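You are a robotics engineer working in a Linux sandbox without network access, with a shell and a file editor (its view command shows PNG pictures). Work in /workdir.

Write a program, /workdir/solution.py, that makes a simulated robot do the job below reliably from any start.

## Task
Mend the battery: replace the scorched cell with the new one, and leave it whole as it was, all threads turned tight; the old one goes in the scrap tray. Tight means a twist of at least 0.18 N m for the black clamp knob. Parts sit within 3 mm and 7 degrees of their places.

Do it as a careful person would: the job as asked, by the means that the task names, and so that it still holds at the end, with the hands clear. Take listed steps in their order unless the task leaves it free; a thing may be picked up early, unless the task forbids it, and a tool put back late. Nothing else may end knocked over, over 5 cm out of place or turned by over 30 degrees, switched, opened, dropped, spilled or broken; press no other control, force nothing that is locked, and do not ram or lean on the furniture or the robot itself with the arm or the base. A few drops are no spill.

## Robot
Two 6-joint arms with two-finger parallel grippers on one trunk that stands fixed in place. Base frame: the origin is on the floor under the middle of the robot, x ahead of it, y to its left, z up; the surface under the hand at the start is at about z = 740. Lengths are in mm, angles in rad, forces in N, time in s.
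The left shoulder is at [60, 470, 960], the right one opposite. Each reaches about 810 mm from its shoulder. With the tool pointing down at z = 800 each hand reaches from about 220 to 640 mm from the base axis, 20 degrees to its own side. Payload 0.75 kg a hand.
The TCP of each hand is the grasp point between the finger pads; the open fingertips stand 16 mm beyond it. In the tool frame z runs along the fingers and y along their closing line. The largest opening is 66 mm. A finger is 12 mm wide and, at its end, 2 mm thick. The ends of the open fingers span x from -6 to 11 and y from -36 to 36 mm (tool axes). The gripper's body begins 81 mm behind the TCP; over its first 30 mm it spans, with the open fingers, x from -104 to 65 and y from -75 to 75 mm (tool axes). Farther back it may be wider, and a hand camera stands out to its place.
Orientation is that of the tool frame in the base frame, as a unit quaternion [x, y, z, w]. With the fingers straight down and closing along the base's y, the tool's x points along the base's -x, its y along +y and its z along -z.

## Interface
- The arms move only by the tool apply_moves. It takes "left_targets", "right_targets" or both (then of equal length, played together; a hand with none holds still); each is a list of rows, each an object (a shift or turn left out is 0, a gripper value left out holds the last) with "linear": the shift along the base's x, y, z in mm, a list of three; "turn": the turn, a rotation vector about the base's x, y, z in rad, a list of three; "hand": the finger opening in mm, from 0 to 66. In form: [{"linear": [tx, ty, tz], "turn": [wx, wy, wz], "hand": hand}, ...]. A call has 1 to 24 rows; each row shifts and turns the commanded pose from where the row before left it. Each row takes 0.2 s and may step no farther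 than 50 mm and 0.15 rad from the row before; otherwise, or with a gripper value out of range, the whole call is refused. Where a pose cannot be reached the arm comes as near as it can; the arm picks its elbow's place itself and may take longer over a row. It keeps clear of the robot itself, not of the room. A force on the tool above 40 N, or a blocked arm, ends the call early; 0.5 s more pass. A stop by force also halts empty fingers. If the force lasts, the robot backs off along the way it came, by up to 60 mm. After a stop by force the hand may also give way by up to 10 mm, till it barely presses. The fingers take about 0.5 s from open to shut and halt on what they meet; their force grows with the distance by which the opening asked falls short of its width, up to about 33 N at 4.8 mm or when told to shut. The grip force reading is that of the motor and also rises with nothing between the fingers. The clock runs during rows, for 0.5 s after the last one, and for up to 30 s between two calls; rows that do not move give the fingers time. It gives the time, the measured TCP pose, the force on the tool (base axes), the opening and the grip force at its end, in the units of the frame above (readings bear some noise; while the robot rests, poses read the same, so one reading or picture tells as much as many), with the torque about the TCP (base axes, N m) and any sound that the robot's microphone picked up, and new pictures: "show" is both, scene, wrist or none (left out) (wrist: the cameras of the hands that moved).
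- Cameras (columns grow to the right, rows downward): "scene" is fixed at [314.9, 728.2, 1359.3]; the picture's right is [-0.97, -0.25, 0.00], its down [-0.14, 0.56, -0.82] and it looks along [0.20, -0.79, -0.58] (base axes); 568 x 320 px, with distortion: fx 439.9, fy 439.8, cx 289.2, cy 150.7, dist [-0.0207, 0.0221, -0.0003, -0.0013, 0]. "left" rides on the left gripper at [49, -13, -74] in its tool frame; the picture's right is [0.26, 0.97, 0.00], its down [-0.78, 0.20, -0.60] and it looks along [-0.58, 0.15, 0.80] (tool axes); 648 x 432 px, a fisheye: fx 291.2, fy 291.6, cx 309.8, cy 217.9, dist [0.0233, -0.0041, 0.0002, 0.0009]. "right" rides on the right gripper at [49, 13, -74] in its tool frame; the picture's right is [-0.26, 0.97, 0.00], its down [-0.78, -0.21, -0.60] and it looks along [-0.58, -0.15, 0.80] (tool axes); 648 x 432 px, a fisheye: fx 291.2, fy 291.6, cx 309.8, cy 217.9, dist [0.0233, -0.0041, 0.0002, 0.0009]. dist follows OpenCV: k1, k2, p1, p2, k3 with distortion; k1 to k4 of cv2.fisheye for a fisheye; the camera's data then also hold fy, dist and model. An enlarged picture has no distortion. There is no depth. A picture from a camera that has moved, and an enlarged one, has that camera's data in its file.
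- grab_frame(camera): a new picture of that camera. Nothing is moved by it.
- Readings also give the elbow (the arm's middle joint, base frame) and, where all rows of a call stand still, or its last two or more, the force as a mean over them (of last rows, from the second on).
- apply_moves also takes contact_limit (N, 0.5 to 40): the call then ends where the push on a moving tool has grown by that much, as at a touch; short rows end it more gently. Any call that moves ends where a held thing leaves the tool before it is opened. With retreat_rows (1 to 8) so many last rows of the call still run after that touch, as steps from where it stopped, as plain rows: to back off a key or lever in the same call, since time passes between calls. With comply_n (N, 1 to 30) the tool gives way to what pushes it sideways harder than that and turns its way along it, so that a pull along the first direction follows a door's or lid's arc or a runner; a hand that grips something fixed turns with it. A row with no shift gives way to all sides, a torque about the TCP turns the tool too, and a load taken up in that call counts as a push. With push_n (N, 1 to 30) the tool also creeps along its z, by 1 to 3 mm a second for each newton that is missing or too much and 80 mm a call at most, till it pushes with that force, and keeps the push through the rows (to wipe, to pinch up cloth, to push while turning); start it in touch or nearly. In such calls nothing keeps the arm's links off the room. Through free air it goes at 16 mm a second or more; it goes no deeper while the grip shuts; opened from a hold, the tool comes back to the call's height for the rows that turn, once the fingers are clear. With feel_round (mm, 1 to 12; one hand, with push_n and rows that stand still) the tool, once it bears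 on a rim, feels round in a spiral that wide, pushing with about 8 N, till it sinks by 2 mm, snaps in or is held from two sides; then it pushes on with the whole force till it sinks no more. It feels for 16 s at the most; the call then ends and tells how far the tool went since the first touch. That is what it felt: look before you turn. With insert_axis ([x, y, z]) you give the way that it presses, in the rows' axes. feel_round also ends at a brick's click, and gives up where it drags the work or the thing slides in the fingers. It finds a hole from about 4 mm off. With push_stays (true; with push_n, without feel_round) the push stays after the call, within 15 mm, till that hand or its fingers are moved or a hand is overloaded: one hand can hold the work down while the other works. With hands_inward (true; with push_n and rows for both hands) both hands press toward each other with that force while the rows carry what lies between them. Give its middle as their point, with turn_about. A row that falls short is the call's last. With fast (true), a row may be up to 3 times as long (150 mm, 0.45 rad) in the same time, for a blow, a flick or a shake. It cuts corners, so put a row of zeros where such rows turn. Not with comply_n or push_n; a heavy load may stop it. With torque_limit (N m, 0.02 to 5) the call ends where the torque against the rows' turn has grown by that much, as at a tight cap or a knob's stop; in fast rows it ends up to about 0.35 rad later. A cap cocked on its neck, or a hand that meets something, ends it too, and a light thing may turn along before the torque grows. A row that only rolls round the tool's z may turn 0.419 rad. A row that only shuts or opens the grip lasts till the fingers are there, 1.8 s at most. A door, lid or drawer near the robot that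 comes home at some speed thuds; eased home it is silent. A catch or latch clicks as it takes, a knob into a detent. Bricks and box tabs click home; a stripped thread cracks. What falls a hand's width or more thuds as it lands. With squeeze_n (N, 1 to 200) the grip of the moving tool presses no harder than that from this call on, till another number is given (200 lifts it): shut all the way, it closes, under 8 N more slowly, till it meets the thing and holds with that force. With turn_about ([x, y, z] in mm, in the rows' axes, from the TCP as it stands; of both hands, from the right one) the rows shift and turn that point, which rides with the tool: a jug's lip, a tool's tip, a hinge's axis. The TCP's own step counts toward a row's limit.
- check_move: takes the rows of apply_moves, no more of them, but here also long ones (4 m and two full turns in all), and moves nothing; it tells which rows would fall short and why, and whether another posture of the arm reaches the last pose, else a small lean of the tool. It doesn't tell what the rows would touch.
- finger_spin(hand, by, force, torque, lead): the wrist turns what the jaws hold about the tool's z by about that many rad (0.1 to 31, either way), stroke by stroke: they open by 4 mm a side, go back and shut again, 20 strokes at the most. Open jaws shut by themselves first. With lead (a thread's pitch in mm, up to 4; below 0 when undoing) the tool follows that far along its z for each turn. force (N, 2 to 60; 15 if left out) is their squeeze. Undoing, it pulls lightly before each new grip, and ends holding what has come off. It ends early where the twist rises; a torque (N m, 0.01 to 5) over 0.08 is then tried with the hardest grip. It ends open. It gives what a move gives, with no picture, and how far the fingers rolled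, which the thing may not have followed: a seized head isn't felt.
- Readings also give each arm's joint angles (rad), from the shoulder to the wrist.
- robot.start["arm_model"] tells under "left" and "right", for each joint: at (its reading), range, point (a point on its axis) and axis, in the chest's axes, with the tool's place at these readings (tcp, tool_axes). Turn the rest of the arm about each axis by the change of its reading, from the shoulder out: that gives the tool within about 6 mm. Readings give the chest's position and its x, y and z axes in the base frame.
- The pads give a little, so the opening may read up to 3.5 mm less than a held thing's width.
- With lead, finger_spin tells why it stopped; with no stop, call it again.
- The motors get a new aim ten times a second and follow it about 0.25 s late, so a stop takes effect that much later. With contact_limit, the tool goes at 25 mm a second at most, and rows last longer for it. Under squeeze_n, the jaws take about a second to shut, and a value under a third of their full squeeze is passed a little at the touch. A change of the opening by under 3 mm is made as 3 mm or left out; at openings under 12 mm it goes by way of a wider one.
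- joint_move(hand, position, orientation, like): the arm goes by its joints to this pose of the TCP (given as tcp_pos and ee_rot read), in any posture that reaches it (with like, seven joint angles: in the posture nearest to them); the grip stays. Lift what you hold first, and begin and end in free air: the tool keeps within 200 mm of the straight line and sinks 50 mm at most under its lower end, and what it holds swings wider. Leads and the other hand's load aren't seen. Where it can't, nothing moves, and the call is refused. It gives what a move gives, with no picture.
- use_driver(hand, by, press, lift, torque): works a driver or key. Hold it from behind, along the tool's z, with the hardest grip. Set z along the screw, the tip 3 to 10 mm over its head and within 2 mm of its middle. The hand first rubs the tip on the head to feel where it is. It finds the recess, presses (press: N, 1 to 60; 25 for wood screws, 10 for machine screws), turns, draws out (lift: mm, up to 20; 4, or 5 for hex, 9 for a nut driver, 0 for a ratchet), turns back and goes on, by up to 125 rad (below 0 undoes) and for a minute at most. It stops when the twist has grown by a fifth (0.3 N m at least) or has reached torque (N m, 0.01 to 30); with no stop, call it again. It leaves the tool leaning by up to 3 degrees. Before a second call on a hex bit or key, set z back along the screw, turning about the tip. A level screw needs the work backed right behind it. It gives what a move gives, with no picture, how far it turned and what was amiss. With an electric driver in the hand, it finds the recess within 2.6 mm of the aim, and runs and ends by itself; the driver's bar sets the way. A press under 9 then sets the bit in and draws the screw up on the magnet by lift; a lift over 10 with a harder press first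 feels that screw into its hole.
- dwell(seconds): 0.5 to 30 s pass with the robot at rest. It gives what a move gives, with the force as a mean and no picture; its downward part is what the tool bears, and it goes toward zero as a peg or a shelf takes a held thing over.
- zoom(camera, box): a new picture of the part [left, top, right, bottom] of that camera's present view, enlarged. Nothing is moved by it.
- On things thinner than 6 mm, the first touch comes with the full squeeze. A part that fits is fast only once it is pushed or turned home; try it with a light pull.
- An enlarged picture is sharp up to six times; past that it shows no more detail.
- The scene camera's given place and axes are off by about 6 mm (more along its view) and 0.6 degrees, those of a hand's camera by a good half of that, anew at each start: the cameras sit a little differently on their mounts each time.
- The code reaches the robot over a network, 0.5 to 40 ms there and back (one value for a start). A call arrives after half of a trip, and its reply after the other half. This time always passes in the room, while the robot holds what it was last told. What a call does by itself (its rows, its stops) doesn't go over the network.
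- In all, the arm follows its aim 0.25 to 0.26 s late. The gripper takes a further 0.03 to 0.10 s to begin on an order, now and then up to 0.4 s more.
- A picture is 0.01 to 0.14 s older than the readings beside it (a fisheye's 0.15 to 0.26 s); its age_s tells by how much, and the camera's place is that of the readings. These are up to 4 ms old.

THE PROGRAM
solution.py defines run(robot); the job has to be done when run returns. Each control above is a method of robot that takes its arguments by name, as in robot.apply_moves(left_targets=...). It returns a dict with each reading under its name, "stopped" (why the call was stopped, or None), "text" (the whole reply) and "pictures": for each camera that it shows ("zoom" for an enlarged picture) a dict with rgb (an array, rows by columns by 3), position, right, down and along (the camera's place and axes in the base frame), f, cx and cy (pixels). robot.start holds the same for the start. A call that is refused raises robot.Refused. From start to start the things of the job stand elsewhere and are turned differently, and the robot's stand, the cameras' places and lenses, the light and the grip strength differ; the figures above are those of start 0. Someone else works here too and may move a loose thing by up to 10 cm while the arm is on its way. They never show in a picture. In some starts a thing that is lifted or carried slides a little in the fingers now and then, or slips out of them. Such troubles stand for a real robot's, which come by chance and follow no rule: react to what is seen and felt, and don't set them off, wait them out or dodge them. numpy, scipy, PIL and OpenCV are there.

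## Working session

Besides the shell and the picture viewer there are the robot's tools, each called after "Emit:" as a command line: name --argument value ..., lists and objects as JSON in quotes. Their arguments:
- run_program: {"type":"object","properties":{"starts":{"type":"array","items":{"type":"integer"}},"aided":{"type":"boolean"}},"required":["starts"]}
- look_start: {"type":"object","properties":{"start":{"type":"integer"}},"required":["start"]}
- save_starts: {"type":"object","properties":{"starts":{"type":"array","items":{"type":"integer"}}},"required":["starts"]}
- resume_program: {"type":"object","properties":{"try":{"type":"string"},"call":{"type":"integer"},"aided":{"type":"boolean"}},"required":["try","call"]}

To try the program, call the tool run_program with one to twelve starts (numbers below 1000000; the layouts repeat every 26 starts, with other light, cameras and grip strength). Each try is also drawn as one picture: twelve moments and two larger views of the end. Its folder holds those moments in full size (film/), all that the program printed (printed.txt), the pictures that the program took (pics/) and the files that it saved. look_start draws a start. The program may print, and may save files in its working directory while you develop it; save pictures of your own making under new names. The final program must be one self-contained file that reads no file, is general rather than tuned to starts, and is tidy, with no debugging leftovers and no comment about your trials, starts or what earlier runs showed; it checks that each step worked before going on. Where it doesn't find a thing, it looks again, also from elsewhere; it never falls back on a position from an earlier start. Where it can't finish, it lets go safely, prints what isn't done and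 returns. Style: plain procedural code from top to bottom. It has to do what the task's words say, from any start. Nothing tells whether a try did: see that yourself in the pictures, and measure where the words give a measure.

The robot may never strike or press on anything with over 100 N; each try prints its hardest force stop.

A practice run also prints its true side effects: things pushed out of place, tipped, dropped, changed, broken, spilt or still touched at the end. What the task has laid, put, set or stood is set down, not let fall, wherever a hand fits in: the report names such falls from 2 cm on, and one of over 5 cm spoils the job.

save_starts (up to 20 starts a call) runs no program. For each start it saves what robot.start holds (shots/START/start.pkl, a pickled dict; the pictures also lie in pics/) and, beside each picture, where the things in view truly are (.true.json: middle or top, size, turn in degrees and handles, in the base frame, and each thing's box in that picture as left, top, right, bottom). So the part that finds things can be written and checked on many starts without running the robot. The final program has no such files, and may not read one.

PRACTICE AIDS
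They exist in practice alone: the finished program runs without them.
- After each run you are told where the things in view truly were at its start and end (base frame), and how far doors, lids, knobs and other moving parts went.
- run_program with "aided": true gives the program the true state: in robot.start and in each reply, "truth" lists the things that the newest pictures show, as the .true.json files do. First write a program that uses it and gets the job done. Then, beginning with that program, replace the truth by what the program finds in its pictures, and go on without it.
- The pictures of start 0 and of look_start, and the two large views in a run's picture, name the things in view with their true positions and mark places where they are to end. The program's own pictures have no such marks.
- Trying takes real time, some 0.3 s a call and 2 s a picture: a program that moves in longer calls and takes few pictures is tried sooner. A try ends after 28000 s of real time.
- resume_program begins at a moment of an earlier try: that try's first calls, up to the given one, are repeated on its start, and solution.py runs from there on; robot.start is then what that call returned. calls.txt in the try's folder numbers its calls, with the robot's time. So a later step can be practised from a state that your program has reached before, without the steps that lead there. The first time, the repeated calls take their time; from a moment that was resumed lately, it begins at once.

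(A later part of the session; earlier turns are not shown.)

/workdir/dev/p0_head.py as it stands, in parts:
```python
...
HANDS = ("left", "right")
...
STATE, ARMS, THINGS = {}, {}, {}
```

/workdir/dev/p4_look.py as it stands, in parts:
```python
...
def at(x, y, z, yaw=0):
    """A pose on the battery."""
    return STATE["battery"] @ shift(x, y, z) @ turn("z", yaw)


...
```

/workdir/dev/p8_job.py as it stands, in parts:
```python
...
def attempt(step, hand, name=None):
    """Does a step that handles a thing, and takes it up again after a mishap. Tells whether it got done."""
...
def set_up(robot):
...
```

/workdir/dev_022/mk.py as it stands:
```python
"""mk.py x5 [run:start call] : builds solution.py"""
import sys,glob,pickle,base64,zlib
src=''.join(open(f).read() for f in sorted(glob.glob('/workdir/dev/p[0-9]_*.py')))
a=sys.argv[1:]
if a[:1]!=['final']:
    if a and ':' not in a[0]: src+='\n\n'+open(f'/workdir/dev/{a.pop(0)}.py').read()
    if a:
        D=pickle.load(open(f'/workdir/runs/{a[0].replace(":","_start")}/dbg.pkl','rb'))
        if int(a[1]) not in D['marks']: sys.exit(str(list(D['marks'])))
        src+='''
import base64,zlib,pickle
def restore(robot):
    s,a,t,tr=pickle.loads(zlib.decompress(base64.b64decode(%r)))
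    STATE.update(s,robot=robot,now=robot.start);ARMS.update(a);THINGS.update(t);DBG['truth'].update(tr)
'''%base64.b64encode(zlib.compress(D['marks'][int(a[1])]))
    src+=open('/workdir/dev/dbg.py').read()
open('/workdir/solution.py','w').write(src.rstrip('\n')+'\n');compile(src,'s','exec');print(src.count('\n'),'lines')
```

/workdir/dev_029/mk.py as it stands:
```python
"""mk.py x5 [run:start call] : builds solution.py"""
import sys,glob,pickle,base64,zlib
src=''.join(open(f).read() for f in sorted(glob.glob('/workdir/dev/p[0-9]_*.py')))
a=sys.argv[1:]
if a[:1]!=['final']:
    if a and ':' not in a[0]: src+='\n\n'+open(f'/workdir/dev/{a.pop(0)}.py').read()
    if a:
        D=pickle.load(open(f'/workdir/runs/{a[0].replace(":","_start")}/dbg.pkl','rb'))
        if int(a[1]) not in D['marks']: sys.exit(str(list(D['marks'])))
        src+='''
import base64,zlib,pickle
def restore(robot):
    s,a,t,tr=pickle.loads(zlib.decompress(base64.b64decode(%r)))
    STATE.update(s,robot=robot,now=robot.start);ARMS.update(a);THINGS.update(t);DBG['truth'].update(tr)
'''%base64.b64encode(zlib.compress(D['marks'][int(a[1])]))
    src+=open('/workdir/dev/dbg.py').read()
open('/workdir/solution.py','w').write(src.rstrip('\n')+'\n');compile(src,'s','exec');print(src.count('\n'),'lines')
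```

```bash
cd /workdir && cat > dev/x12.py <<'E'
def run(robot):
    set_up(robot)
    STATE['strokes']=1
    attempt(find_battery,'left')
    hand = min(HANDS, key=lambda h: norm(at(0, 0, 0)[:3, 3] - ARMS[h]["shoulder"]))
    attempt(survey,hand)
    attempt(remove_knob,hand,'knob')
    attempt(remove_lid,hand,'lid')
E
python3 dev/mk.py x12; cat dev/p0_head.py
```

```text
1923 lines
"""Mends the battery: knob off, lid off, scorched cell to the scrap tray, new cell in, lid on, knob tight.

Lengths are in mm. Poses are 4 x 4 matrices in the base frame.
The arms' readings are corrected by fitting the parts' shapes to the pictures of the hand cameras.
"""
import time
from contextlib import suppress
from functools import lru_cache
from itertools import product
from operator import itemgetter

import cv2
import numpy as np
from numpy.linalg import inv, norm
from scipy.optimize import least_squares, minimize
from scipy.spatial.transform import Rotation as Rot

HANDS = ("left", "right")
TABLE = 740.0
UP = np.array([0, 0, 1.0])
# How far forward and up the robot's stand keeps the gripper off.
STAND = (195, 815)

# A shape is a list of (kind, x, y, half sizes or radius, foot, top). Rings and lines are edges without a body.
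CASE_TOP, CELL_SEAT, LID_SEAT, KNOB_SEAT, ROD_TOP = 29.5, 10.0, 70.0, 84.0, 95.0
SOCKETS = [(-14, -14), (-14, 14), (14, -14), (14, 14)]
CASE = [("box", 0, 0, (38.1, 58.1), 0.3, 5.6), ("box", 0, 0, (35, 35), 5.6, 18), ("box", 0, 0, (28, 28), 18, CASE_TOP),
        ("rod", 0, 0, 3, CASE_TOP, ROD_TOP)]
CELL = [("rod", 0, 0, 9.15, 0.4, 63.3), ("ring", 0, 0, 7.05, 64.2, 64.2), ("ring", 0, 0, 3.8, 64.9, 64.9)]
LID = [("box", 0, 0, (28, 28), 0, 14)]
KNOB = [("rod", 0, 0, 14, 5.4, 14.8), ("rod", 0, 0, 7.85, 0, 4)]
TRAY = [("box", 0, 0, (60, 45), 0, 28)]
TRAY_FLOOR = 4.0
CELLS = ["old cell", "second cell", "third cell", "fourth cell"]
# The things to handle: shape, height of the TCP over the foot when gripped, width, and opening to come with.
PARTS = {"knob": (KNOB, 22, 28, 39), "lid": (LID, 20, 56, 66), "old cell": (CELL, 54, 18, 30),
         "new cell": (CELL, 54, 18, 30), "tray": (TRAY, None, None, None),
         **{name: (CELL, None, None, None) for name in CELLS[1:]}}
# Edges that only one end of a thing has (the knob's collar, the lid's contacts, the cell's button), and the share
# of them that has to be seen.
MARKS = {"knob": ([("ring", 0, 0, 7.75, 0, 0)], 0.68), "lid": ([("ring", x, y, 4, 5, 5) for x, y in SOCKETS], 0.5),
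         "new cell": (CELL[2:], 0.33)}
# The length of the knob's thread (1 mm a turn), the wrist's turn in one stroke (rad), and the twists that are snug and tight (N m).
THREAD, STROKE, SNUG, TIGHT = 6.0, 4.5, 0.08, 0.18

# The middles of the squares of the table's map.
SQUARE = 5
MAP = np.stack(np.meshgrid(np.arange(120, 900, SQUARE), np.arange(-600, 700, SQUARE), [TABLE], indexing="ij"), -1)[:, :, 0]

# Half the dead band that friction gives each joint (rad).
BAND = np.array([5.5, 15, 8.2, 3, 1.5, 6]) / 1000
# Parts of a hand camera's picture to enlarge.
CLOSE, WIDE = [165, 20, 455, 310], [95, 0, 525, 400]

STATE, ARMS, THINGS = {}, {}, {}
```

Emit:
run_program --starts '[85,86,87,88]' --aided true

```text
start 85: the program ran to its end; ended at 252 s after 141 calls; force stops 0; side effects: db slots was pushed out of place; pk case was pushed out of place; picture: runs/036_start85/film.png
truly, at the start (base frame, mm): green cell middle [484.0, 41.0, 782.0], turned -90.0 degrees; green cell middle [456.0, 69.0, 782.0], turned -90.0 degrees; new cell middle [349.0, 148.0, 772.0], turned 72.0 degrees; blue contact lid middle [470.0, 55.0, 817.0], turned -90.0 degrees; black clamp knob middle [470.0, 55.0, 832.0], turned -90.0 degrees; scorched cell middle [456.0, 41.0, 782.0], turned -90.0 degrees; scrap top [317.0, -2.0, 744.0], turned 1.0 degrees; scrap tray middle [317.0, -2.0, 754.0], turned 1.0 degrees; brass contact ring middle [520.0, -270.0, 744.0], turned -90.0 degrees; battery case middle [470.0, 55.0, 790.0], turned -90.0 degrees; ball bearing middle [485.0, -335.0, 745.0], turned -90.0 degrees; cell stand middle [490.0, 195.0, 750.0], turned -90.0 degrees; blue spacer middle [595.0, -270.0, 744.0], turned -90.0 degrees; brass contact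 ring middle [555.0, -335.0, 744.0], turned -90.0 degrees; ball bearing middle [485.0, -405.0, 745.0], turned -90.0 degrees; red spacer middle [625.0, -335.0, 744.0], turned -90.0 degrees
truly, at the end (base frame, mm): green cell middle [320.0, 348.0, 776.0], turned -123.0 degrees; green cell middle [311.0, 387.0, 776.0], turned -121.0 degrees; new cell middle [233.0, -126.0, 772.0], turned 93.0 degrees; blue contact lid middle [316.0, 367.0, 811.0], turned -121.0 degrees; black clamp knob middle [316.0, 367.0, 832.0], turned 138.0 degrees; scorched cell middle [297.0, 363.0, 776.0], turned -122.0 degrees; scrap top [345.0, -129.0, 744.0], turned 46.0 degrees; cell stand middle [490.0, 195.0, 750.0], turned -90.0 degrees; leaflet middle [712.0, 60.0, 873.0], turned -71.0 degrees; scrap tray middle [345.0, -129.0, 754.0], turned 46.0 degrees; ball bearing middle [485.0, -335.0, 745.0], turned -90.0 degrees; ball bearing middle [485.0, -405.0, 745.0], turned -90.0 degrees; brass contact ring middle [520.0, -270.0, 744.0], turned -90.0 degrees; blue blade fuse middle [606.0, 349.0, 758.0], turned -56.0 degrees; brass contact ring middle [555.0, -335.0, 744.0], turned -90.0 degrees; brass contact ring middle [555.0, -405.0, 744.0], turned -90.0 degrees

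start 86: the program ran to its end; ended at 340 s after 220 calls; force stops 0; side effects: pk stand was pushed out of place; pk case was pushed out of place; picture: runs/036_start86/film.png
truly, at the start (base frame, mm): green cell middle [534.0, 119.0, 782.0], turned -90.0 degrees; green cell middle [506.0, 119.0, 782.0], turned -90.0 degrees; new cell middle [445.0, 203.0, 772.0], turned 36.0 degrees; blue contact lid middle [520.0, 105.0, 817.0], turned -90.0 degrees; black clamp knob middle [520.0, 105.0, 832.0], turned -90.0 degrees; scorched cell middle [506.0, 91.0, 782.0], turned -90.0 degrees; scrap top [636.0, 90.0, 744.0], turned -78.0 degrees; cell stand middle [540.0, 245.0, 750.0], turned -90.0 degrees; battery case middle [520.0, 105.0, 790.0], turned -90.0 degrees; blue blade fuse middle [518.0, 426.0, 758.0], turned -90.0 degrees; red blade fuse middle [518.0, 478.0, 758.0], turned -90.0 degrees; green terminal plug middle [570.0, 426.0, 757.0], turned -90.0 degrees; green terminal plug middle [570.0, 478.0, 757.0], turned 90.0 degrees; yellow blade fuse middle [518.0, 530.0, 758.0], turned -90.0 degrees; slotted pad middle [570.0, 478.0, 747.0], turned -90.0 degrees; orange terminal plug middle [626.0, 426.0, 757.0], turned -90.0 degrees
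truly, at the end (base frame, mm): green cell middle [427.0, 393.0, 776.0], turned 2.0 degrees; green cell middle [455.0, 394.0, 776.0], turned 2.0 degrees; green cell middle [428.0, 365.0, 776.0], turned 4.0 degrees; new cell middle [488.0, 502.0, 772.0], turned 135.0 degrees; blue contact lid middle [442.0, 379.0, 811.0], turned 3.0 degrees; black clamp knob middle [425.0, -2.0, 748.0], turned 43.0 degrees; scrap top [636.0, 90.0, 744.0], turned -78.0 degrees; scrap tray middle [636.0, 90.0, 754.0], turned -78.0 degrees; cell stand middle [574.0, 242.0, 750.0], turned -127.0 degrees; battery case middle [442.0, 379.0, 784.0], turned 2.0 degrees; leaflet middle [821.0, 170.0, 873.0], turned -88.0 degrees; green terminal plug middle [574.0, 458.0, 757.0], turned -95.0 degrees; blue blade fuse middle [523.0, 463.0, 758.0], turned -95.0 degrees; orange terminal plug middle [630.0, 453.0, 757.0], turned -95.0 degrees; blue spacer middle [645.0, -220.0, 744.0], turned -90.0 degrees; ball bearing middle [535.0, -355.0, 745.0], turned -90.0 degrees

start 87: the program ran to its end; ended at 268 s after 150 calls; force stops 0; side effects: pk stand was pushed out of place; pk case was pushed out of place; picture: runs/036_start87/film.png
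truly, at the start (base frame, mm): green cell middle [534.0, 119.0, 782.0], turned -90.0 degrees; green cell middle [506.0, 119.0, 782.0], turned -90.0 degrees; new cell middle [629.0, 153.0, 772.0], turned 155.0 degrees; blue contact lid middle [520.0, 105.0, 817.0], turned -90.0 degrees; black clamp knob middle [520.0, 105.0, 832.0], turned -90.0 degrees; scorched cell middle [506.0, 91.0, 782.0], turned -90.0 degrees; scrap top [590.0, -62.0, 744.0], turned -70.0 degrees; cell stand middle [540.0, 245.0, 750.0], turned -90.0 degrees; blue blade fuse middle [518.0, 426.0, 758.0], turned -90.0 degrees; green terminal plug middle [570.0, 426.0, 757.0], turned -90.0 degrees; red blade fuse middle [518.0, 478.0, 758.0], turned -90.0 degrees; battery case middle [520.0, 105.0, 790.0], turned -90.0 degrees; green terminal plug middle [570.0, 478.0, 757.0], turned 90.0 degrees; orange terminal plug middle [626.0, 426.0, 757.0], turned -90.0 degrees; slotted pad middle [570.0, 478.0, 747.0], turned -90.0 degrees; yellow blade fuse middle [518.0, 530.0, 758.0], turned -90.0 degrees
truly, at the end (base frame, mm): green cell middle [690.0, 359.0, 776.0], turned -107.0 degrees; green cell middle [663.0, 368.0, 776.0], turned -107.0 degrees; new cell middle [629.0, 153.0, 772.0], turned 155.0 degrees; blue contact lid middle [673.0, 350.0, 811.0], turned -107.0 degrees; black clamp knob middle [672.0, 350.0, 831.0], turned 61.0 degrees; scorched cell middle [655.0, 341.0, 776.0], turned -107.0 degrees; scrap top [590.0, -62.0, 744.0], turned -70.0 degrees; cell stand middle [466.0, -16.0, 750.0], turned -49.0 degrees; scrap tray middle [590.0, -62.0, 754.0], turned -70.0 degrees; leaflet middle [812.0, 122.0, 873.0], turned -98.0 degrees; battery case middle [672.0, 350.0,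 784.0], turned -107.0 degrees; ball bearing middle [535.0, -355.0, 745.0], turned -90.0 degrees; ball bearing middle [535.0, -285.0, 745.0], turned -90.0 degrees; blue blade fuse middle [518.0, 426.0, 758.0], turned -90.0 degrees; green terminal plug middle [570.0, 426.0, 757.0], turned -90.0 degrees; orange terminal plug middle [626.0, 426.0, 757.0], turned -90.0 degrees

start 88: the program ran to its end; ended at 328 s after 201 calls; force stops 0; side effects: pk stand was pushed out of place; pk case was pushed out of place; picture: runs/036_start88/film.png
truly, at the start (base frame, mm): green cell middle [534.0, 169.0, 782.0], turned -90.0 degrees; green cell middle [506.0, 169.0, 782.0], turned -90.0 degrees; new cell middle [476.0, 319.0, 772.0], turned -42.0 degrees; blue contact lid middle [520.0, 155.0, 817.0], turned -90.0 degrees; black clamp knob middle [520.0, 155.0, 832.0], turned -90.0 degrees; scorched cell middle [506.0, 141.0, 782.0], turned -90.0 degrees; scrap top [479.0, 17.0, 744.0], turned -116.0 degrees; scrap tray middle [479.0, 17.0, 754.0], turned -116.0 degrees; cell stand middle [540.0, 295.0, 750.0], turned -90.0 degrees; battery case middle [520.0, 155.0, 790.0], turned -90.0 degrees; brass contact ring middle [570.0, -170.0, 744.0], turned -90.0 degrees; ball bearing middle [535.0, -235.0, 745.0], turned -90.0 degrees; blue blade fuse middle [518.0, 476.0, 758.0], turned -90.0 degrees; green terminal plug middle [570.0, 476.0, 757.0], turned -90.0 degrees; brass contact ring middle [605.0, -235.0, 744.0], turned -90.0 degrees; blue spacer middle [645.0, -170.0, 744.0], turned -90.0 degrees
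truly, at the end (base frame, mm): green cell middle [604.0, 323.0, 776.0], turned 3.0 degrees; green cell middle [632.0, 324.0, 776.0], turned 3.0 degrees; green cell middle [606.0, 295.0, 776.0], turned 4.0 degrees; new cell middle [501.0, 370.0, 772.0], turned 37.0 degrees; blue contact lid middle [619.0, 309.0, 811.0], turned 3.0 degrees; black clamp knob middle [329.0, -63.0, 748.0], turned 123.0 degrees; scorched cell middle [634.0, 296.0, 776.0], turned 3.0 degrees; scrap top [479.0, 17.0, 744.0], turned -116.0 degrees; scrap tray middle [479.0, 17.0, 754.0], turned -116.0 degrees; cell stand middle [649.0, 259.0, 750.0], turned -154.0 degrees; battery case middle [619.0, 310.0, 784.0], turned 3.0 degrees; leaflet middle [825.0, 216.0, 873.0], turned -97.0 degrees; blue blade fuse middle [518.0, 476.0, 758.0], turned -90.0 degrees; green terminal plug middle [570.0, 476.0, 757.0], turned -90.0 degrees; orange terminal plug middle [626.0, 476.0, 757.0], turned -90.0 degrees; brass contact ring middle [570.0, -170.0, 744.0], turned -90.0 degrees
```

```bash
cd /workdir && for s in 85 86 87 88; do echo == $s; grep -v '^$' runs/036_start$s/printed.txt | awk '/^>> lift_knob/{f=1} /^>> fetch/{if(f)exit} f' | grep -v -E '^ +(error)' | cut -c1-170 | head -24; done
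```

```text
== 85
>> lift_knob ['left'] call 78 t 116.2 real 213
       st 79 T [-2.6  0.   0.1] [-0.   0.9  0.2] > [0.4 0.4 4.2] lead [  0 -18  -3  -2  -7  -3] slack [ 0 15 -1] Fz 1.6
       st 80 - [0.4 0.4 4.2] [ 0.  -0.4  0.6] > [-1.8  0.2 -3. ] lead [  6 -18   1  -2 -10   1] slack [ 6 15 -6] Fz 0.4
       st 81 - [-1.8  0.2 -3. ] [ 0.  -0.4  0.8] > [1.1 0.4 2.7] lead [  3 -41  11  -4 -12   0] slack [  3 -10   6] Fz -1.5
       st 82 T [1.1 0.4 2.7] [-0.1 -1.2  0.6] > [1.4 0.2 1.3] lead [  3 -41  -2  -3  -7  -3] slack [  3 -15  -1] Fz -2.9
       st 83 - [1.4 0.2 1.3] [ 0.  -0.2  0.1] > [1.7 0.1 3.3] lead [  6 -43  -2  -3  -5  -1] slack [  6 -15   7] Fz -1.8
       st 84 - [1.7 0.1 3.3] [ 0.  -0.2  0.1] > [-1.4  0.1 -3.4] lead [  6 -18 -15  -3  -1  -1] slack [ 6 10 -7] Fz -1.1
       st 85 - [-1.4  0.1 -3.4] [0.  0.7 0.1] > [-1.   0.1 -1.5] lead [  6 -39  11  -3  -9  -1] slack [  6 -11   7] Fz -0.2
  go_exactly [0.9, 1.5] 78+7 ->  [  0.6  -0.8 112.5] ax [ 0.3 -0.4] yaw -174.2 F [6.6, -7.4, -0.2] Mz -0.05 w 39.2 lead [  6 -39  11  -3  -9  -1]
  close_on ['knob'] 85+1 ->  [  0.4   0.1 110.9] ax [ 0.2 -0.3] yaw -174.2 F [8.4, -8.2, -0.3] Mz -0.06 w 26.3 lead [  5 -38   5  -3  -6  -2]
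  roll [4.5, 0.3] 86+1 ->  [-0.4  0.9 92.9] ax [-0.5  0.4] yaw 83.2 F [1.2, -2.1, -1.8] Mz -0.11 w 26.3 lead [  5 -24  -9   0  -3 -10]
     fit 88 79 knob 0.94 [-0.05  0.04  0.53] [ 0.17  0.05 -0.  ]
     fit 88 80 lid 0.89 [-0.45  1.18  3.35] [-0.67 -0.11 -0.55]
  lid_level [] 87+1 -> 813.35 [-0.5  0.9 93.4] ax [-0.3  0.4] yaw 83.2 F [1.2, -2.1, -1.8] Mz -0.11 w 26.3 lead [  5 -24  -9   0  -3 -10]
       st 89 T [0. 0. 7.] [0. 0. 0.] > [-2.2 -0.4 -4.5] lead [  5 -31   7  -2 -17  -5] slack [  5 -11  -8] Fz -4.1
  rise [7] 88+1 ->  [  1.4  -0.4 104.9] ax [-0.6  0.5] yaw 83.5 F [-9.9, 9.4, -4.1] Mz -0.05 w 26.3 lead [  5 -31   7  -2 -17  -5]
     fit 90 81 knob 0.94 [-0.01  0.06 -0.03] [ 0.19  0.1  -0.  ]
     fit 90 82 lid 0.79 [3.85 1.96 4.21] [-1.61 -0.08 -0.65]
  lid_level [] 89+1 -> 814.2 [  1.3  -0.4 104.9] ax [-0.4  0.6] yaw 83.5 F [-9.9, 9.4, -4.1] Mz -0.05 w 26.3 lead [  5 -31   7  -2 -17  -5]
     fit 91 83 knob 0.94 [-0.02  0.03  0.01] [ 0.11  0.04 -0.  ]
     fit 91 84 battery 0.66 [-0.66  0.83  3.67] [-1.18 -1.43 -0.5 ]
  sight_battery [] 90+1 ->  [  4.5  -3.3 101.1] ax [ 1.2 -0.6] yaw 84.0 F [-9.9, 9.4, -4.1] Mz -0.05 w 26.3 lead [  5 -31   7  -2 -17  -5]
       st 92 T [ 0.  0. 15.] [0. 0. 0.] > [-0.8 -0.5  3.2] lead [  5 -32  -9  -3   1  -6] slack [  5 -15  -8] Fz -3.7
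       st 93 - [-0.8 -0.5  3.2] [-0.1  0.2  0. ] > [ 4.7  0.7 15.3] lead [ -4 -56   3  -4  -5  -6] slack [ -4 -15   4] Fz -4.3
== 86
>> lift_knob ['left'] call 71 t 110.8 real 203
       st 72 - [-0.1  1.3  3.4] [ 0.1  0.5 -0.2] > [ 0.6 -0.8  1.1] lead [  4 -17 -24   2   8   7] slack [ 4 12 -8] Fz -1.8
       st 73 - [ 0.6 -0.8  1.1] [0.1 0.3 0.6] > [-0.3 -0.5 -0.6] lead [ -6 -13 -24   1   8  -1] slack [-6 14 -6] Fz 0.0
  go_exactly [0.9, 1.5] 71+2 ->  [  0.5   0.2 111.9] ax [ 0.4 -0.3] yaw -167.9 F [-3.8, 3.0, 0.0] Mz -0.04 w 39.0 lead [ -6 -13 -24   1   8  -1]
  close_on ['knob'] 73+1 ->  [  0.6   0.  113.4] ax [ 0.5 -0.2] yaw -167.9 F [-11.2, 9.1, -0.5] Mz -0.06 w 26.1 lead [ -5 -14 -18  -2   2   0]
  roll [4.5, 0.3] 74+1 ->  [ 1.1 -0.2 90.1] ax [-0.9 -0.1] yaw 89.1 F [-9.3, 7.8, 0.7] Mz -0.1 w 26.0 lead [ -4 -15 -12  -2   0 -12]
     fit 76 69 knob 0.92 [-0.04  0.03  0.91] [ 0.41 -0.31 -0.  ]
     fit 76 70 lid 0.91 [1.24 0.48 0.26] [ 0.3  -0.26 -0.24]
  lid_level [] 75+1 -> 810.26 [ 1.1 -0.2 91. ] ax [-0.5 -0.5] yaw 89.1 F [-9.3, 7.8, 0.7] Mz -0.1 w 26.0 lead [ -4 -15 -12  -2   0 -12]
       st 77 T [0. 0. 7.] [0. 0. 0.] > [-0.4  0.  -0.6] lead [ -3 -43   0  -3 -14  -6] slack [ -3 -15  -8] Fz -5.0
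  rise [7] 76+1 ->  [ 1.4 -0.5 98.6] ax [-0.3 -0.6] yaw 89.5 F [-6.2, 5.6, -5.0] Mz -0.09 w 26.0 lead [ -3 -43   0  -3 -14  -6]
     fit 78 71 knob 0.9 [-0.01  0.06  0.11] [ 0.26 -0.14 -0.  ]
     fit 78 72 lid 0.93 [1.49 0.39 7.62] [-0.63 -0.01 -0.16]
  lid_level [] 77+1 -> 817.62 [ 1.3 -0.5 98.7] ax [-0.1 -0.8] yaw 89.5 F [-6.2, 5.6, -5.0] Mz -0.09 w 26.0 lead [ -3 -43   0  -3 -14  -6]
>> insert ['left', 5.0] call 78 t 120.6 real 223
     fit 79 73 knob 0.91 [-0.03  0.01 -0.01] [ 0.09  0.06 -0.  ]
     fit 79 74 battery 0.73 [ 2.57  1.26 -0.92] [-0.29  0.16 -0.29]
  sight_battery [] 78+1 ->  [-1.5 -2.3 99.6] ax [-0.2 -1. ] yaw 89.8 F [-6.2, 5.6, -5.0] Mz -0.09 w 26.0 lead [ -3 -43   0  -3 -14  -6]
       st 80 T [-0.3  2.8  6.7] [-0.9 -0.5 -0.3] > [ 0.5  1.4 10.8] lead [  8 -57  10  -4  -3   9] slack [  6 -15  -6] Fz -5.1
       st 81 T [ 0.5  1.4 10.8] [ 0.1 -0.5 -0.1] > [ 2.3 -1.6 -1. ] lead [  4 -62  19  -1 -22   8] slack [  4 -15  -8] Fz -6.1
       st 82 - [ 2.3 -1.6 -1. ] [ 0.1 -0.9 -0.1] > [ 0.3 -0.5 -0.1] lead [ -7 -47   0   0  -3  -3] slack [-6 -5  6] Fz -1.6
  go_exactly [1.5, 3, 0.8] 79+3 ->  [  0.1   0.6 106.4] ax [0.  0.1] yaw 89.6 F [12.2, -9.3, -1.6] Mz -0.05 w 26.1 lead [ -7 -47   0   0  -3  -3]
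     fit 83 75 knob 0.91 [-0.07 -0.1  -0.26] [-0.05  0.97  0.  ]
     fit 83 76 battery 0.71 [1.19 0.84 2.75] [-1.26  0.89 -0.11]
== 87
>> lift_knob ['left'] call 85 t 130.4 real 224
  close_on ['knob'] 85+1 ->  [  2.    0.9 112.5] ax [-0.5 -0.3] yaw -167.4 F [9.8, -8.7, 1.9] Mz 0.09 w 26.0 lead [  4 -30  -2  -2  -1   5]
  roll [4.5, 0.3] 86+1 ->  [ 0.6  1.  89.6] ax [0.2 1. ] yaw 89.8 F [8.9, -8.7, 2.9] Mz -0.06 w 26.0 lead [  7 -21 -16   0   9  -8]
     fit 88 65 knob 0.9 [-0.57 -0.15  0.39] [-0.03 -0.37  0.  ]
     fit 88 66 lid 0.88 [0.84 0.77 0.03] [-0.36 -0.04 -0.52]
  lid_level [] 87+1 -> 810.03 [ 0.7  0.4 90. ] ax [0.1 0.7] yaw 89.8 F [8.9, -8.7, 2.9] Mz -0.06 w 26.0 lead [  7 -21 -16   0   9  -8]
       st 89 T [0. 0. 7.] [0. 0. 0.] > [-1.6 -0.2 -8. ] lead [  6 -27 -16   0  -4  -7] slack [ 6 -5 -8] Fz -3.9
  rise [7] 88+1 ->  [  2.2  -0.4 105. ] ax [-0.1  0.9] yaw 89.9 F [-8.8, 6.8, -3.9] Mz -0.1 w 26.0 lead [  6 -27 -16   0  -4  -7]
     fit 90 67 knob 0.9 [ 0.11  0.12 -0.22] [ 0.09 -0.05  0.  ]
     fit 90 68 lid 0.8 [ 4.95  2.86 -2.61] [-1.61  0.   -0.64]
  lid_level [] 89+1 -> 807.39 [  2.1  -0.3 104.8] ax [-0.   0.8] yaw 89.9 F [-8.8, 6.8, -3.9] Mz -0.1 w 26.0 lead [  6 -27 -16   0  -4  -7]
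     fit 91 69 knob 0.89 [ 0.07  0.04 -0.09] [ 0.18 -0.09  0.  ]
     fit 91 70 battery 0.66 [2.07 1.44 3.65] [-0.48  1.27  0.05]
  sight_battery [] 90+1 ->  [ -2.3  -2.5 101. ] ax [-1.1  0.3] yaw 89.9 F [-8.8, 6.8, -3.9] Mz -0.1 w 26.0 lead [  6 -27 -16   0  -4  -7]
       st 92 T [ 0.  0. 15.] [ 0. -1. -0.] > [ 2.9 -1.  13.8] lead [  5 -70  20  -1 -22  -7] slack [  5 -15  -8] Fz -6.0
       st 93 - [ 2.9 -1.  13.8] [-0.1 -1.7 -0. ] > [-0.4  0.7  1.7] lead [ -5 -52  -1   1  -4  -7] slack [-5 -5 -8] Fz -4.9
  rise [15] 91+2 ->  [ -2.4  -3.3 114.3] ax [-1.3  0.5] yaw -269.3 F [4.4, -3.7, -4.9] Mz -0.12 w 26.0 lead [ -5 -52  -1   1  -4  -7]
== 88
>> lift_knob ['left'] call 79 t 124.2 real 216
  close_on ['knob'] 79+1 ->  [ -1.7   0.2 110.4] ax [ 0.1 -0. ] yaw -163.1 F [-2.3, 1.8, 0.6] Mz 0.12 w 26.0 lead [ -2 -33 -11  -2  -2   3]
  roll [4.5, 0.3] 80+1 ->  [-0.4 -1.6 90.3] ax [-0.4  0. ] yaw -265.4 F [5.2, -2.2, -0.2] Mz -0.1 w 26.0 lead [ -3 -32  -7  -3  -2 -10]
     fit 82 82 knob 0.92 [0.04 0.06 0.27] [ 0.04 -0.56  0.  ]
     fit 82 83 lid 0.94 [-0.24 -1.24  0.62] [-0.6  -0.05 -0.32]
  lid_level [] 81+1 -> 810.62 [-0.4 -1.6 90.5] ax [-0.3 -0.6] yaw -265.4 F [5.2, -2.2, -0.2] Mz -0.1 w 26.0 lead [ -3 -32  -7  -3  -2 -10]
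       st 83 T [0. 0. 7.] [0. 0. 0.] > [-0.8 -0.1  0.5] lead [ -3 -54 -10  -3  -6   2] slack [ -3 -15  -8] Fz -5.6
  rise [7] 82+1 ->  [ 0.3 -2.  97. ] ax [-0.2 -0.6] yaw -264.7 F [4.5, -2.7, -5.6] Mz -0.03 w 26.0 lead [ -3 -54 -10  -3  -6   2]
     fit 84 84 knob 0.92 [ 0.02 -0.07  0.03] [-0.13 -0.17 -0.  ]
     fit 84 85 lid 0.76 [ 1.27 -0.8   1.09] [-1.16 -0.07 -0.14]
  lid_level [] 83+1 -> 811.09 [ 0.3 -1.9 97.1] ax [-0.3 -0.8] yaw -264.7 F [4.5, -2.7, -5.6] Mz -0.03 w 26.0 lead [ -3 -54 -10  -3  -6   2]
     fit 85 86 knob 0.93 [ 0.04 -0.07  0.04] [-0.18 -0.2   0.  ]
     fit 85 87 battery 0.71 [ 1.29 -0.3   0.33] [-0.    0.03  0.18]
  sight_battery [] 84+1 ->  [-1.  -1.6 96.8] ax [-0.5 -1. ] yaw -264.9 F [4.5, -2.7, -5.6] Mz -0.03 w 26.0 lead [ -3 -54 -10  -3  -6   2]
       st 86 T [ 0.  0. 15.] [0. 0. 0.] > [-0.4  0.2  1.2] lead [ -3 -51 -19   0   2   2] slack [ -3 -15  -8] Fz -7.2
  rise [15] 85+1 ->  [ -0.8  -2.  110.6] ax [-0.5 -0.9] yaw -264.8 F [1.6, -0.7, -7.2] Mz -0.03 w 26.0 lead [ -3 -51 -19   0   2   2]
```

```bash
cd /workdir && cat dev/p4_look.py dev/p2_fit.py
```

```text
# ---------------------------------------------------------------- looking

def finger_section(width, side, z):
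    """The corners of a finger's cross-section at z in the tool's frame: near inner, far inner, near outer, far outer."""
    back = 16 - z
    return [(x, side * (width / 2 + y), z) for y in (0.105 * back, 1.37 + 0.467 * back)
            for x in (8.32 + 0.185 * back, -1.52 - 0.361 * back)]


def finger_edges(width):
    edges = []
    for side in (-1, 1):
        tip, root = finger_section(width, side, 16), finger_section(width, side, -6)
        for a, b in ((tip[0], tip[1]), (tip[0], tip[1]), (tip[1], root[1]), (tip[2], root[2])):
            edges.append(("line", (a[0], b[0]), (a[1], b[1]), 0, a[2], b[2]))
    return edges


def corners(shape):
    """Points whose hull is the shape's."""
    points = []
    for kind, x, y, size, z0, z1 in shape:
        if kind == "box":
            points += product((x - size[0], x + size[0]), (y - size[1], y + size[1]), (z0, z1))
        elif kind == "rod":
            points += [ahead(a) * size + (x, y, z) for a in range(0, 360, 24) for z in (z0, z1)]
    return np.array(points, float)


def shade(pic, points, grow=0):
    """The pixels that the hull of these points covers."""
    mask = np.zeros(pic["rgb"].shape[:2], np.uint8)
    seen = carry(inv(pic["pose"]), points)
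    if seen[:, 2].max() > 5:
        hull = cv2.convexHull(np.clip(project(pic, seen), -20000, 20000).round().astype(np.int32))
        cv2.fillConvexPoly(mask, hull, 1)
        if grow:
            cv2.polylines(mask, [hull], True, 1, 2 * int(grow))
    return mask > 0


def snap(hand, box=CLOSE):
    """An enlarged picture of a hand's camera, with the camera's true pose and the part that the gripper hides."""
    time.sleep(0.35)
    pic = dict(act("zoom", camera=hand, box=box)["pictures"]["zoom"])
    pic["rgb"] = np.asarray(pic["rgb"])
    pic["tone"] = cv2.GaussianBlur((255 * ((pic["rgb"] + 8.0) / 263) ** 0.6).astype(np.float32), (0, 0), 0.8)
    pic["hand"], pic["pose"] = hand, tool(hand) @ ARMS[hand]["mount"]
    width = opening(hand)
    pic["fingers"] = shade(pic, carry(tool(hand), list(product((-120, 0), (-90, 90), (-75, -66)))))
    for side in (-1, 1):
        finger = finger_section(width, side, 16) + finger_section(width, side, -70)
        knuckle = list(product((0, 27), (side * (width / 2 + 6), side * 110), (-38, -66)))
        pic["fingers"] |= shade(pic, carry(tool(hand), finger), 6) | shade(pic, carry(tool(hand), knuckle), 6)
    pic["blind"] = pic["fingers"]
    return pic


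def calibrate(hand):
    """Finds where the camera sits on the gripper from how it sees the open fingers."""
    arm = ARMS[hand]
    if arm["calibrated"] < 0.92:
        pic = snap(hand)
        pic["blind"] = np.zeros_like(pic["blind"])
        guesses = [shift(0, 0, depth) @ inv(arm["mount"]) for depth in range(-12, 13, 4)]
        T, share = best_fit(pic, finger_edges(opening(hand)), guesses, 13, (6, 0.15, 0.15))
        if share > max(0.78, arm["calibrated"]):
            arm.update(mount=inv(T), calibrated=share)


def moved(shape, x, y, z):
    return [(kind, a + x, b + y, size, z0 + z, z1 + z) for kind, a, b, size, z0, z1 in shape]


def at(x, y, z, yaw=0):
    """A pose on the battery."""
    return STATE["battery"] @ shift(x, y, z) @ turn("z", yaw)


def seat(name, x, y, z):
    THINGS[name].update(seat=(x, y, z), pose=at(x, y, z))


def battery_shape():
    shape = CASE + [("ring", x, y, 9.5, CASE_TOP, CASE_TOP) for x, y in SOCKETS]
    for thing in THINGS.values():
        if thing["seat"]:
            shape += moved(thing["shape"], *thing["seat"])
    return shape


def measure_grip(hand, pic):
    """Measures the held thing anew. It may have slid along the fingers, but it stays midway between them."""
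    arm = ARMS[hand]
    shape, last, best = THINGS[arm["holds"]]["shape"], arm["grip"], 0.5
    pinched, doubt = carry(inv(last), (0, 0, 10)), np.array([2, 1.5, 1.5 if shape == LID else 0.01])
    for slide, wider in ((0, 1), (0, 3), (5, 3), (10, 3), (15, 3), (-5, 3)):
        T, share = fit(pic, shape, inv(arm["mount"]) @ shift(0, 0, slide) @ last, 4 + 2 * wider, wider * doubt)
        merit = share - 0.02 * (wider - 1) - 0.1 * max(abs(carry(arm["mount"] @ T, pinched * UP)[1]) - 0.6, 0)
        if merit > best:
            arm["grip"], best = arm["mount"] @ T, merit
        if best > 0.86:
            break


def look(hand, box=CLOSE):
    """A picture in which what the hand holds is masked. In a close one it is measured first."""
    name, pic = ARMS[hand]["holds"], snap(hand, box)
    if name:
        if box is CLOSE:
            measure_grip(hand, pic)
        pic["blind"] = pic["blind"] | shade(pic, carry(tip(hand), corners(THINGS[name]["shape"])), 6)
    return pic


def sight_battery(hand, reach=8, doubt=(3, 0.7, 0.7)):
    """Corrects the arm's readings by a picture of the battery, and gives that picture."""
    pic = look(hand)
    for wider in (1, 3):
        T, share = fit(pic, battery_shape(), inv(pic["pose"]) @ STATE["battery"], reach * wider, np.multiply(doubt, wider))
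        if share > 0.5:
            pic["pose"] = STATE["battery"] @ inv(T)
            correct(hand, pic["pose"] @ inv(ARMS[hand]["mount"]))
            return pic
    raise RuntimeError("the battery doesn't look as it should")


# ---------------------------------------------------------------- fitting shapes to the edges in a picture

def project(pic, points):
    """Pixels of points given in the camera's frame."""
    return points[..., :2] / np.maximum(points[..., 2:], 1.0) * pic["f"] + [pic["cx"], pic["cy"]]


def rays(pic, pixels):
    flat = (np.asarray(pixels, float) - [pic["cx"], pic["cy"]]) / pic["f"]
    return np.concatenate([flat, np.ones_like(flat[..., :1])], -1)


def hidden(shape, points, eye):
    """Which points lie behind or inside the shape's solids, seen from the eye."""
    ray = eye - points
    ray[np.abs(ray) < 1e-6] = 1e-6
    out = np.zeros(len(points), bool)
    for kind, x, y, size, z0, z1 in shape:
        if kind in ("ring", "line"):
            continue
        half = np.broadcast_to(size, 2) - 0.15
        a = (np.r_[[x, y] - half, z0 + 0.15] - points) / ray
        b = (np.r_[[x, y] + half, z1 - 0.15] - points) / ray
        enter, leave = np.minimum(a, b).max(1), np.maximum(a, b).min(1)
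        if kind == "rod":
            off, flat = points[:, :2] - [x, y], ray[:, :2]
            square = (flat ** 2).sum(1)
            middle = -(off * flat).sum(1) / square
            chord = np.sqrt(np.maximum(middle ** 2 - ((off ** 2).sum(1) - half[0] ** 2) / square, 0))
            enter, leave = np.maximum(enter, middle - chord), np.minimum(leave, middle + chord)
        out |= leave > np.maximum(enter, 0)
    return out


def outline(shape, eye, step):
    """Points and tangents along those edges of a shape that show from the eye."""
    points, tangents = [], []
    for kind, x, y, size, z0, z1 in shape:
        if kind == "line":
            lines = [((x[0], y[0], z0), (x[1], y[1], z1))]
        elif kind == "box":
            corners = [(x + i * size[0], y + j * size[1]) for i, j in ((-1, -1), (1, -1), (1, 1), (-1, 1))]
            lines = [((*corners[k - 1], z), (*corners[k], z)) for k in range(4) for z in (z0, z1)]
            lines += [((*c, z0), (*c, z1)) for c in corners]
        else:
            a = np.linspace(0, 2 * np.pi, max(12, int(2 * np.pi * size / step)), endpoint=False)
            for z in {z0, z1}:
                points.append(np.c_[x + size * np.cos(a), y + size * np.sin(a), z + 0 * a])
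                tangents.append(np.c_[-np.sin(a), np.cos(a), 0 * a])
            to_eye = eye[:2] - [x, y]
            lines = []
            if kind == "rod" and norm(to_eye) > 1.05 * size:
                for side in (-1, 1):
                    c = [x, y] + size * ahead(heading(to_eye) + side * np.degrees(np.arccos(size / norm(to_eye))))[:2]
                    lines.append(((*c, z0), (*c, z1)))
        for a, b in np.array(lines, float).reshape(-1, 2, 3):
            n = int(norm(b - a) / step)
            points.append(a + (b - a) * np.linspace(0, 1, n + 2)[1:-1, None])
            tangents.append(np.tile(unit(b - a), (n, 1)))
    points, tangents = np.concatenate(points), np.concatenate(tangents)
    seen = ~hidden(shape, points, eye) & (norm(np.cross(tangents, unit(eye - points)), axis=1) > 0.2)
    return points[seen], tangents[seen]


def edge_points(pic, shape, T, step):
    """The outline's points that the picture shows, with their pixels and the normals there."""
    points, tangents = outline(shape, inv(T)[:3, 3], step)
    pixels = project(pic, carry(T, points))
    along = unit(project(pic, carry(T, points + 0.1 * tangents)) - pixels)
    rows, cols = pic["blind"].shape
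    seen = (pixels > 4).all(1) & (pixels < [cols - 5, rows - 5]).all(1)
    seen[seen] = ~pic["blind"][pixels[seen, 1].astype(int), pixels[seen, 0].astype(int)]
    return points[seen], pixels[seen], np.c_[-along[seen, 1], along[seen, 0]]


def edge_hits(pic, pixels, normals, reach):
    """Offsets along each normal of the four sharpest edges within reach, and their weights."""
    s = np.arange(-reach - 5, reach + 6.0)
    profile = 0
    for aside in (-2, -1, 0, 1, 2):
        grid = pixels[:, None] + s[None, :, None] * normals[:, None] + aside * (normals[:, ::-1] * [1, -1])[:, None]
        profile = profile + cv2.remap(pic["tone"], grid.astype(np.float32), None, cv2.INTER_LINEAR,
                                      borderMode=cv2.BORDER_REPLICATE) / 5
    slope = norm(profile[:, 2:] - profile[:, :-2], axis=2) / 2
    here, before, after = slope[:, 4:-4], slope[:, 3:-5], slope[:, 5:-3]
    sharp = here - np.minimum(slope[:, :-8], slope[:, 8:])
    sharp = np.where((here >= before) & (here > after), sharp, 0)
    exact = s[5:-5] + 0.5 * (before - after) / np.minimum(before - 2 * here + after, -1e-6)
    best = np.argsort(-sharp, axis=1)[:, :4]
    weight = np.clip((np.take_along_axis(sharp, best, 1) - 0.7) / 2.5, 0, 1)
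    return np.where(weight > 0, np.take_along_axis(exact, best, 1), 0), weight


def likely_shifts(pic, pixels, normals, reach):
    """The picture shifts, up to reach, under which an outline lies best on edges that run its way."""
    if "ridges" not in pic:
        small = cv2.resize(pic["tone"], None, fx=0.5, fy=0.5, interpolation=cv2.INTER_AREA)
        small = small - cv2.GaussianBlur(small, (0, 0), 2.5)
        gx, gy = cv2.Sobel(small, -1, 1, 0) / 8, cv2.Sobel(small, -1, 0, 1) / 8
        pic["ridges"] = []
        for a in np.arange(8) * np.pi / 8:
            across = norm(gx * np.cos(a) + gy * np.sin(a), axis=2) - 1.5 * norm(gy * np.cos(a) - gx * np.sin(a), axis=2)
            ridge = cv2.dilate(np.clip(across / 3, 0, 1).astype(np.float32), np.ones((3, 3)))
            ridge[pic["blind"][::2, ::2]] = 0.2
            pic["ridges"].append(cv2.GaussianBlur(ridge, (0, 0), 1.2))
    r = int(reach / 2) + 1
    ridges = [np.pad(ridge, r, constant_values=0.2) for ridge in pic["ridges"]]
    ways = np.round(np.arctan2(normals[:, 1], normals[:, 0]) * 8 / np.pi).astype(int) % 8
    total = sum(ridges[k][y:y + 2 * r + 1, x:x + 2 * r + 1] for k, (x, y) in zip(ways, (pixels / 2).astype(int)))
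    ys, xs = np.nonzero((total == cv2.dilate(total, np.ones((5, 5)))) & (total > 0.8 * total.max()))
    order = np.argsort(-total[ys, xs])[:3]
    return 2.0 * (np.c_[xs, ys][order] - r)


def pose_step(pic, T, points, normals, miss, weights, guess, doubt):
    """One least-squares step that moves the points' pixels by miss along the normals, held back by the guess."""
    stiff = 1 / np.r_[[doubt[0]] * 3, np.radians([doubt[1], doubt[1], doubt[2]])] ** 2
    seen = carry(T, points)
    grad = np.c_[normals, -(normals * seen[:, :2]).sum(1) / seen[:, 2]] * pic["f"] / seen[:, 2:] @ T[:3, :3]
    J = np.c_[grad, np.cross(points, grad)]
    back = inv(T) @ guess
    change = np.linalg.solve(J.T * weights @ J + np.diag(stiff),
                             J.T * weights @ miss + stiff * np.r_[back[:3, 3], rotvec(back)])
    return T @ frame(Rot.from_rotvec(change[3:]).as_matrix(), change[:3])


def settle(pic, shape, T, guess, doubt, step):
    """Pulls a pose onto the nearest edges. Gives the pose and the share of the outline that lies on edges."""
    share = 0.0
    for reach, widths in ((12, (6, 5, 4)), (8, (3.5, 3, 2.5, 2)), (5, (1.6, 1.3, 1, 0.8))):
        points, pixels, normals = edge_points(pic, shape, T, step)
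        if len(points) < 20:
            return T, 0.0
        offsets, weights = edge_hits(pic, pixels, normals, reach)
        every = np.arange(len(points))
        for width in widths:
            miss = offsets - ((project(pic, carry(T, points)) - pixels) * normals).sum(1)[:, None]
            pull = weights / (1 + (miss / width) ** 2) ** 2
            pick = pull.argmax(1)
            miss = miss[every, pick]
            T = pose_step(pic, T, points, normals, miss, pull[every, pick] / (1.5 + width / 2) ** 2, guess, doubt)
        share = np.mean(np.minimum(2 * weights[every, pick], 1) / (1 + (miss / 1.5) ** 4))
    return T, share


def fit(pic, shape, guess, reach, doubt):
    """A shape's pose in the camera's frame, and how well it fits.

    reach is how far to search (mm); doubt is that of the guess: place (mm), lean and turn (degrees).
    The upper and the lower half of the outline are also sought apart, which finds a lean.
    """
    scale = pic["f"] / max(guess[2, 3], 50)
    step = max(4 / scale, 0.8)
    points, pixels, normals = edge_points(pic, shape, guess, step)
    if len(points) < 20:
        return guess, 0.0
    moves = [(m, m) for m in [np.zeros(2), *likely_shifts(pic, pixels, normals, reach * scale)]]
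    upper = points[:, 2] > (points[:, 2].min() + points[:, 2].max()) / 2
    if np.ptp(points[:, 2]) > 35 and min(upper.sum(), (~upper).sum()) > 15:
        moves += product(*[likely_shifts(pic, pixels[half], normals[half], reach * scale) for half in (upper, ~upper)])
    best, best_merit = (guess, 0.0), -1.0
    twice, axes = np.repeat(points, 2, 0), np.tile(np.eye(2), (len(points), 1))
    for high, low in moves:
        T, aim = guess, pixels + np.where(upper[:, None], high, low)
        for _ in range(2):
            miss = (aim - project(pic, carry(T, points))).ravel()
            T = pose_step(pic, T, twice, axes, miss, np.full(len(miss), 1 / len(points)), guess, doubt)
        T, share = settle(pic, shape, T, guess, doubt, step)
        off = inv(guess) @ T
        surprise = np.r_[off[:3, 3] / doubt[0], np.degrees(rotvec(off)) / [doubt[1], doubt[1], doubt[2]]]
        merit = share - 0.003 * (surprise ** 2).sum()
        if merit > best_merit:
            best, best_merit = (T, share), merit
    return best


def best_fit(pic, shape, guesses, reach, doubt):
    return max((fit(pic, shape, guess, reach, doubt) for guess in guesses), key=lambda pair: pair[1])
```

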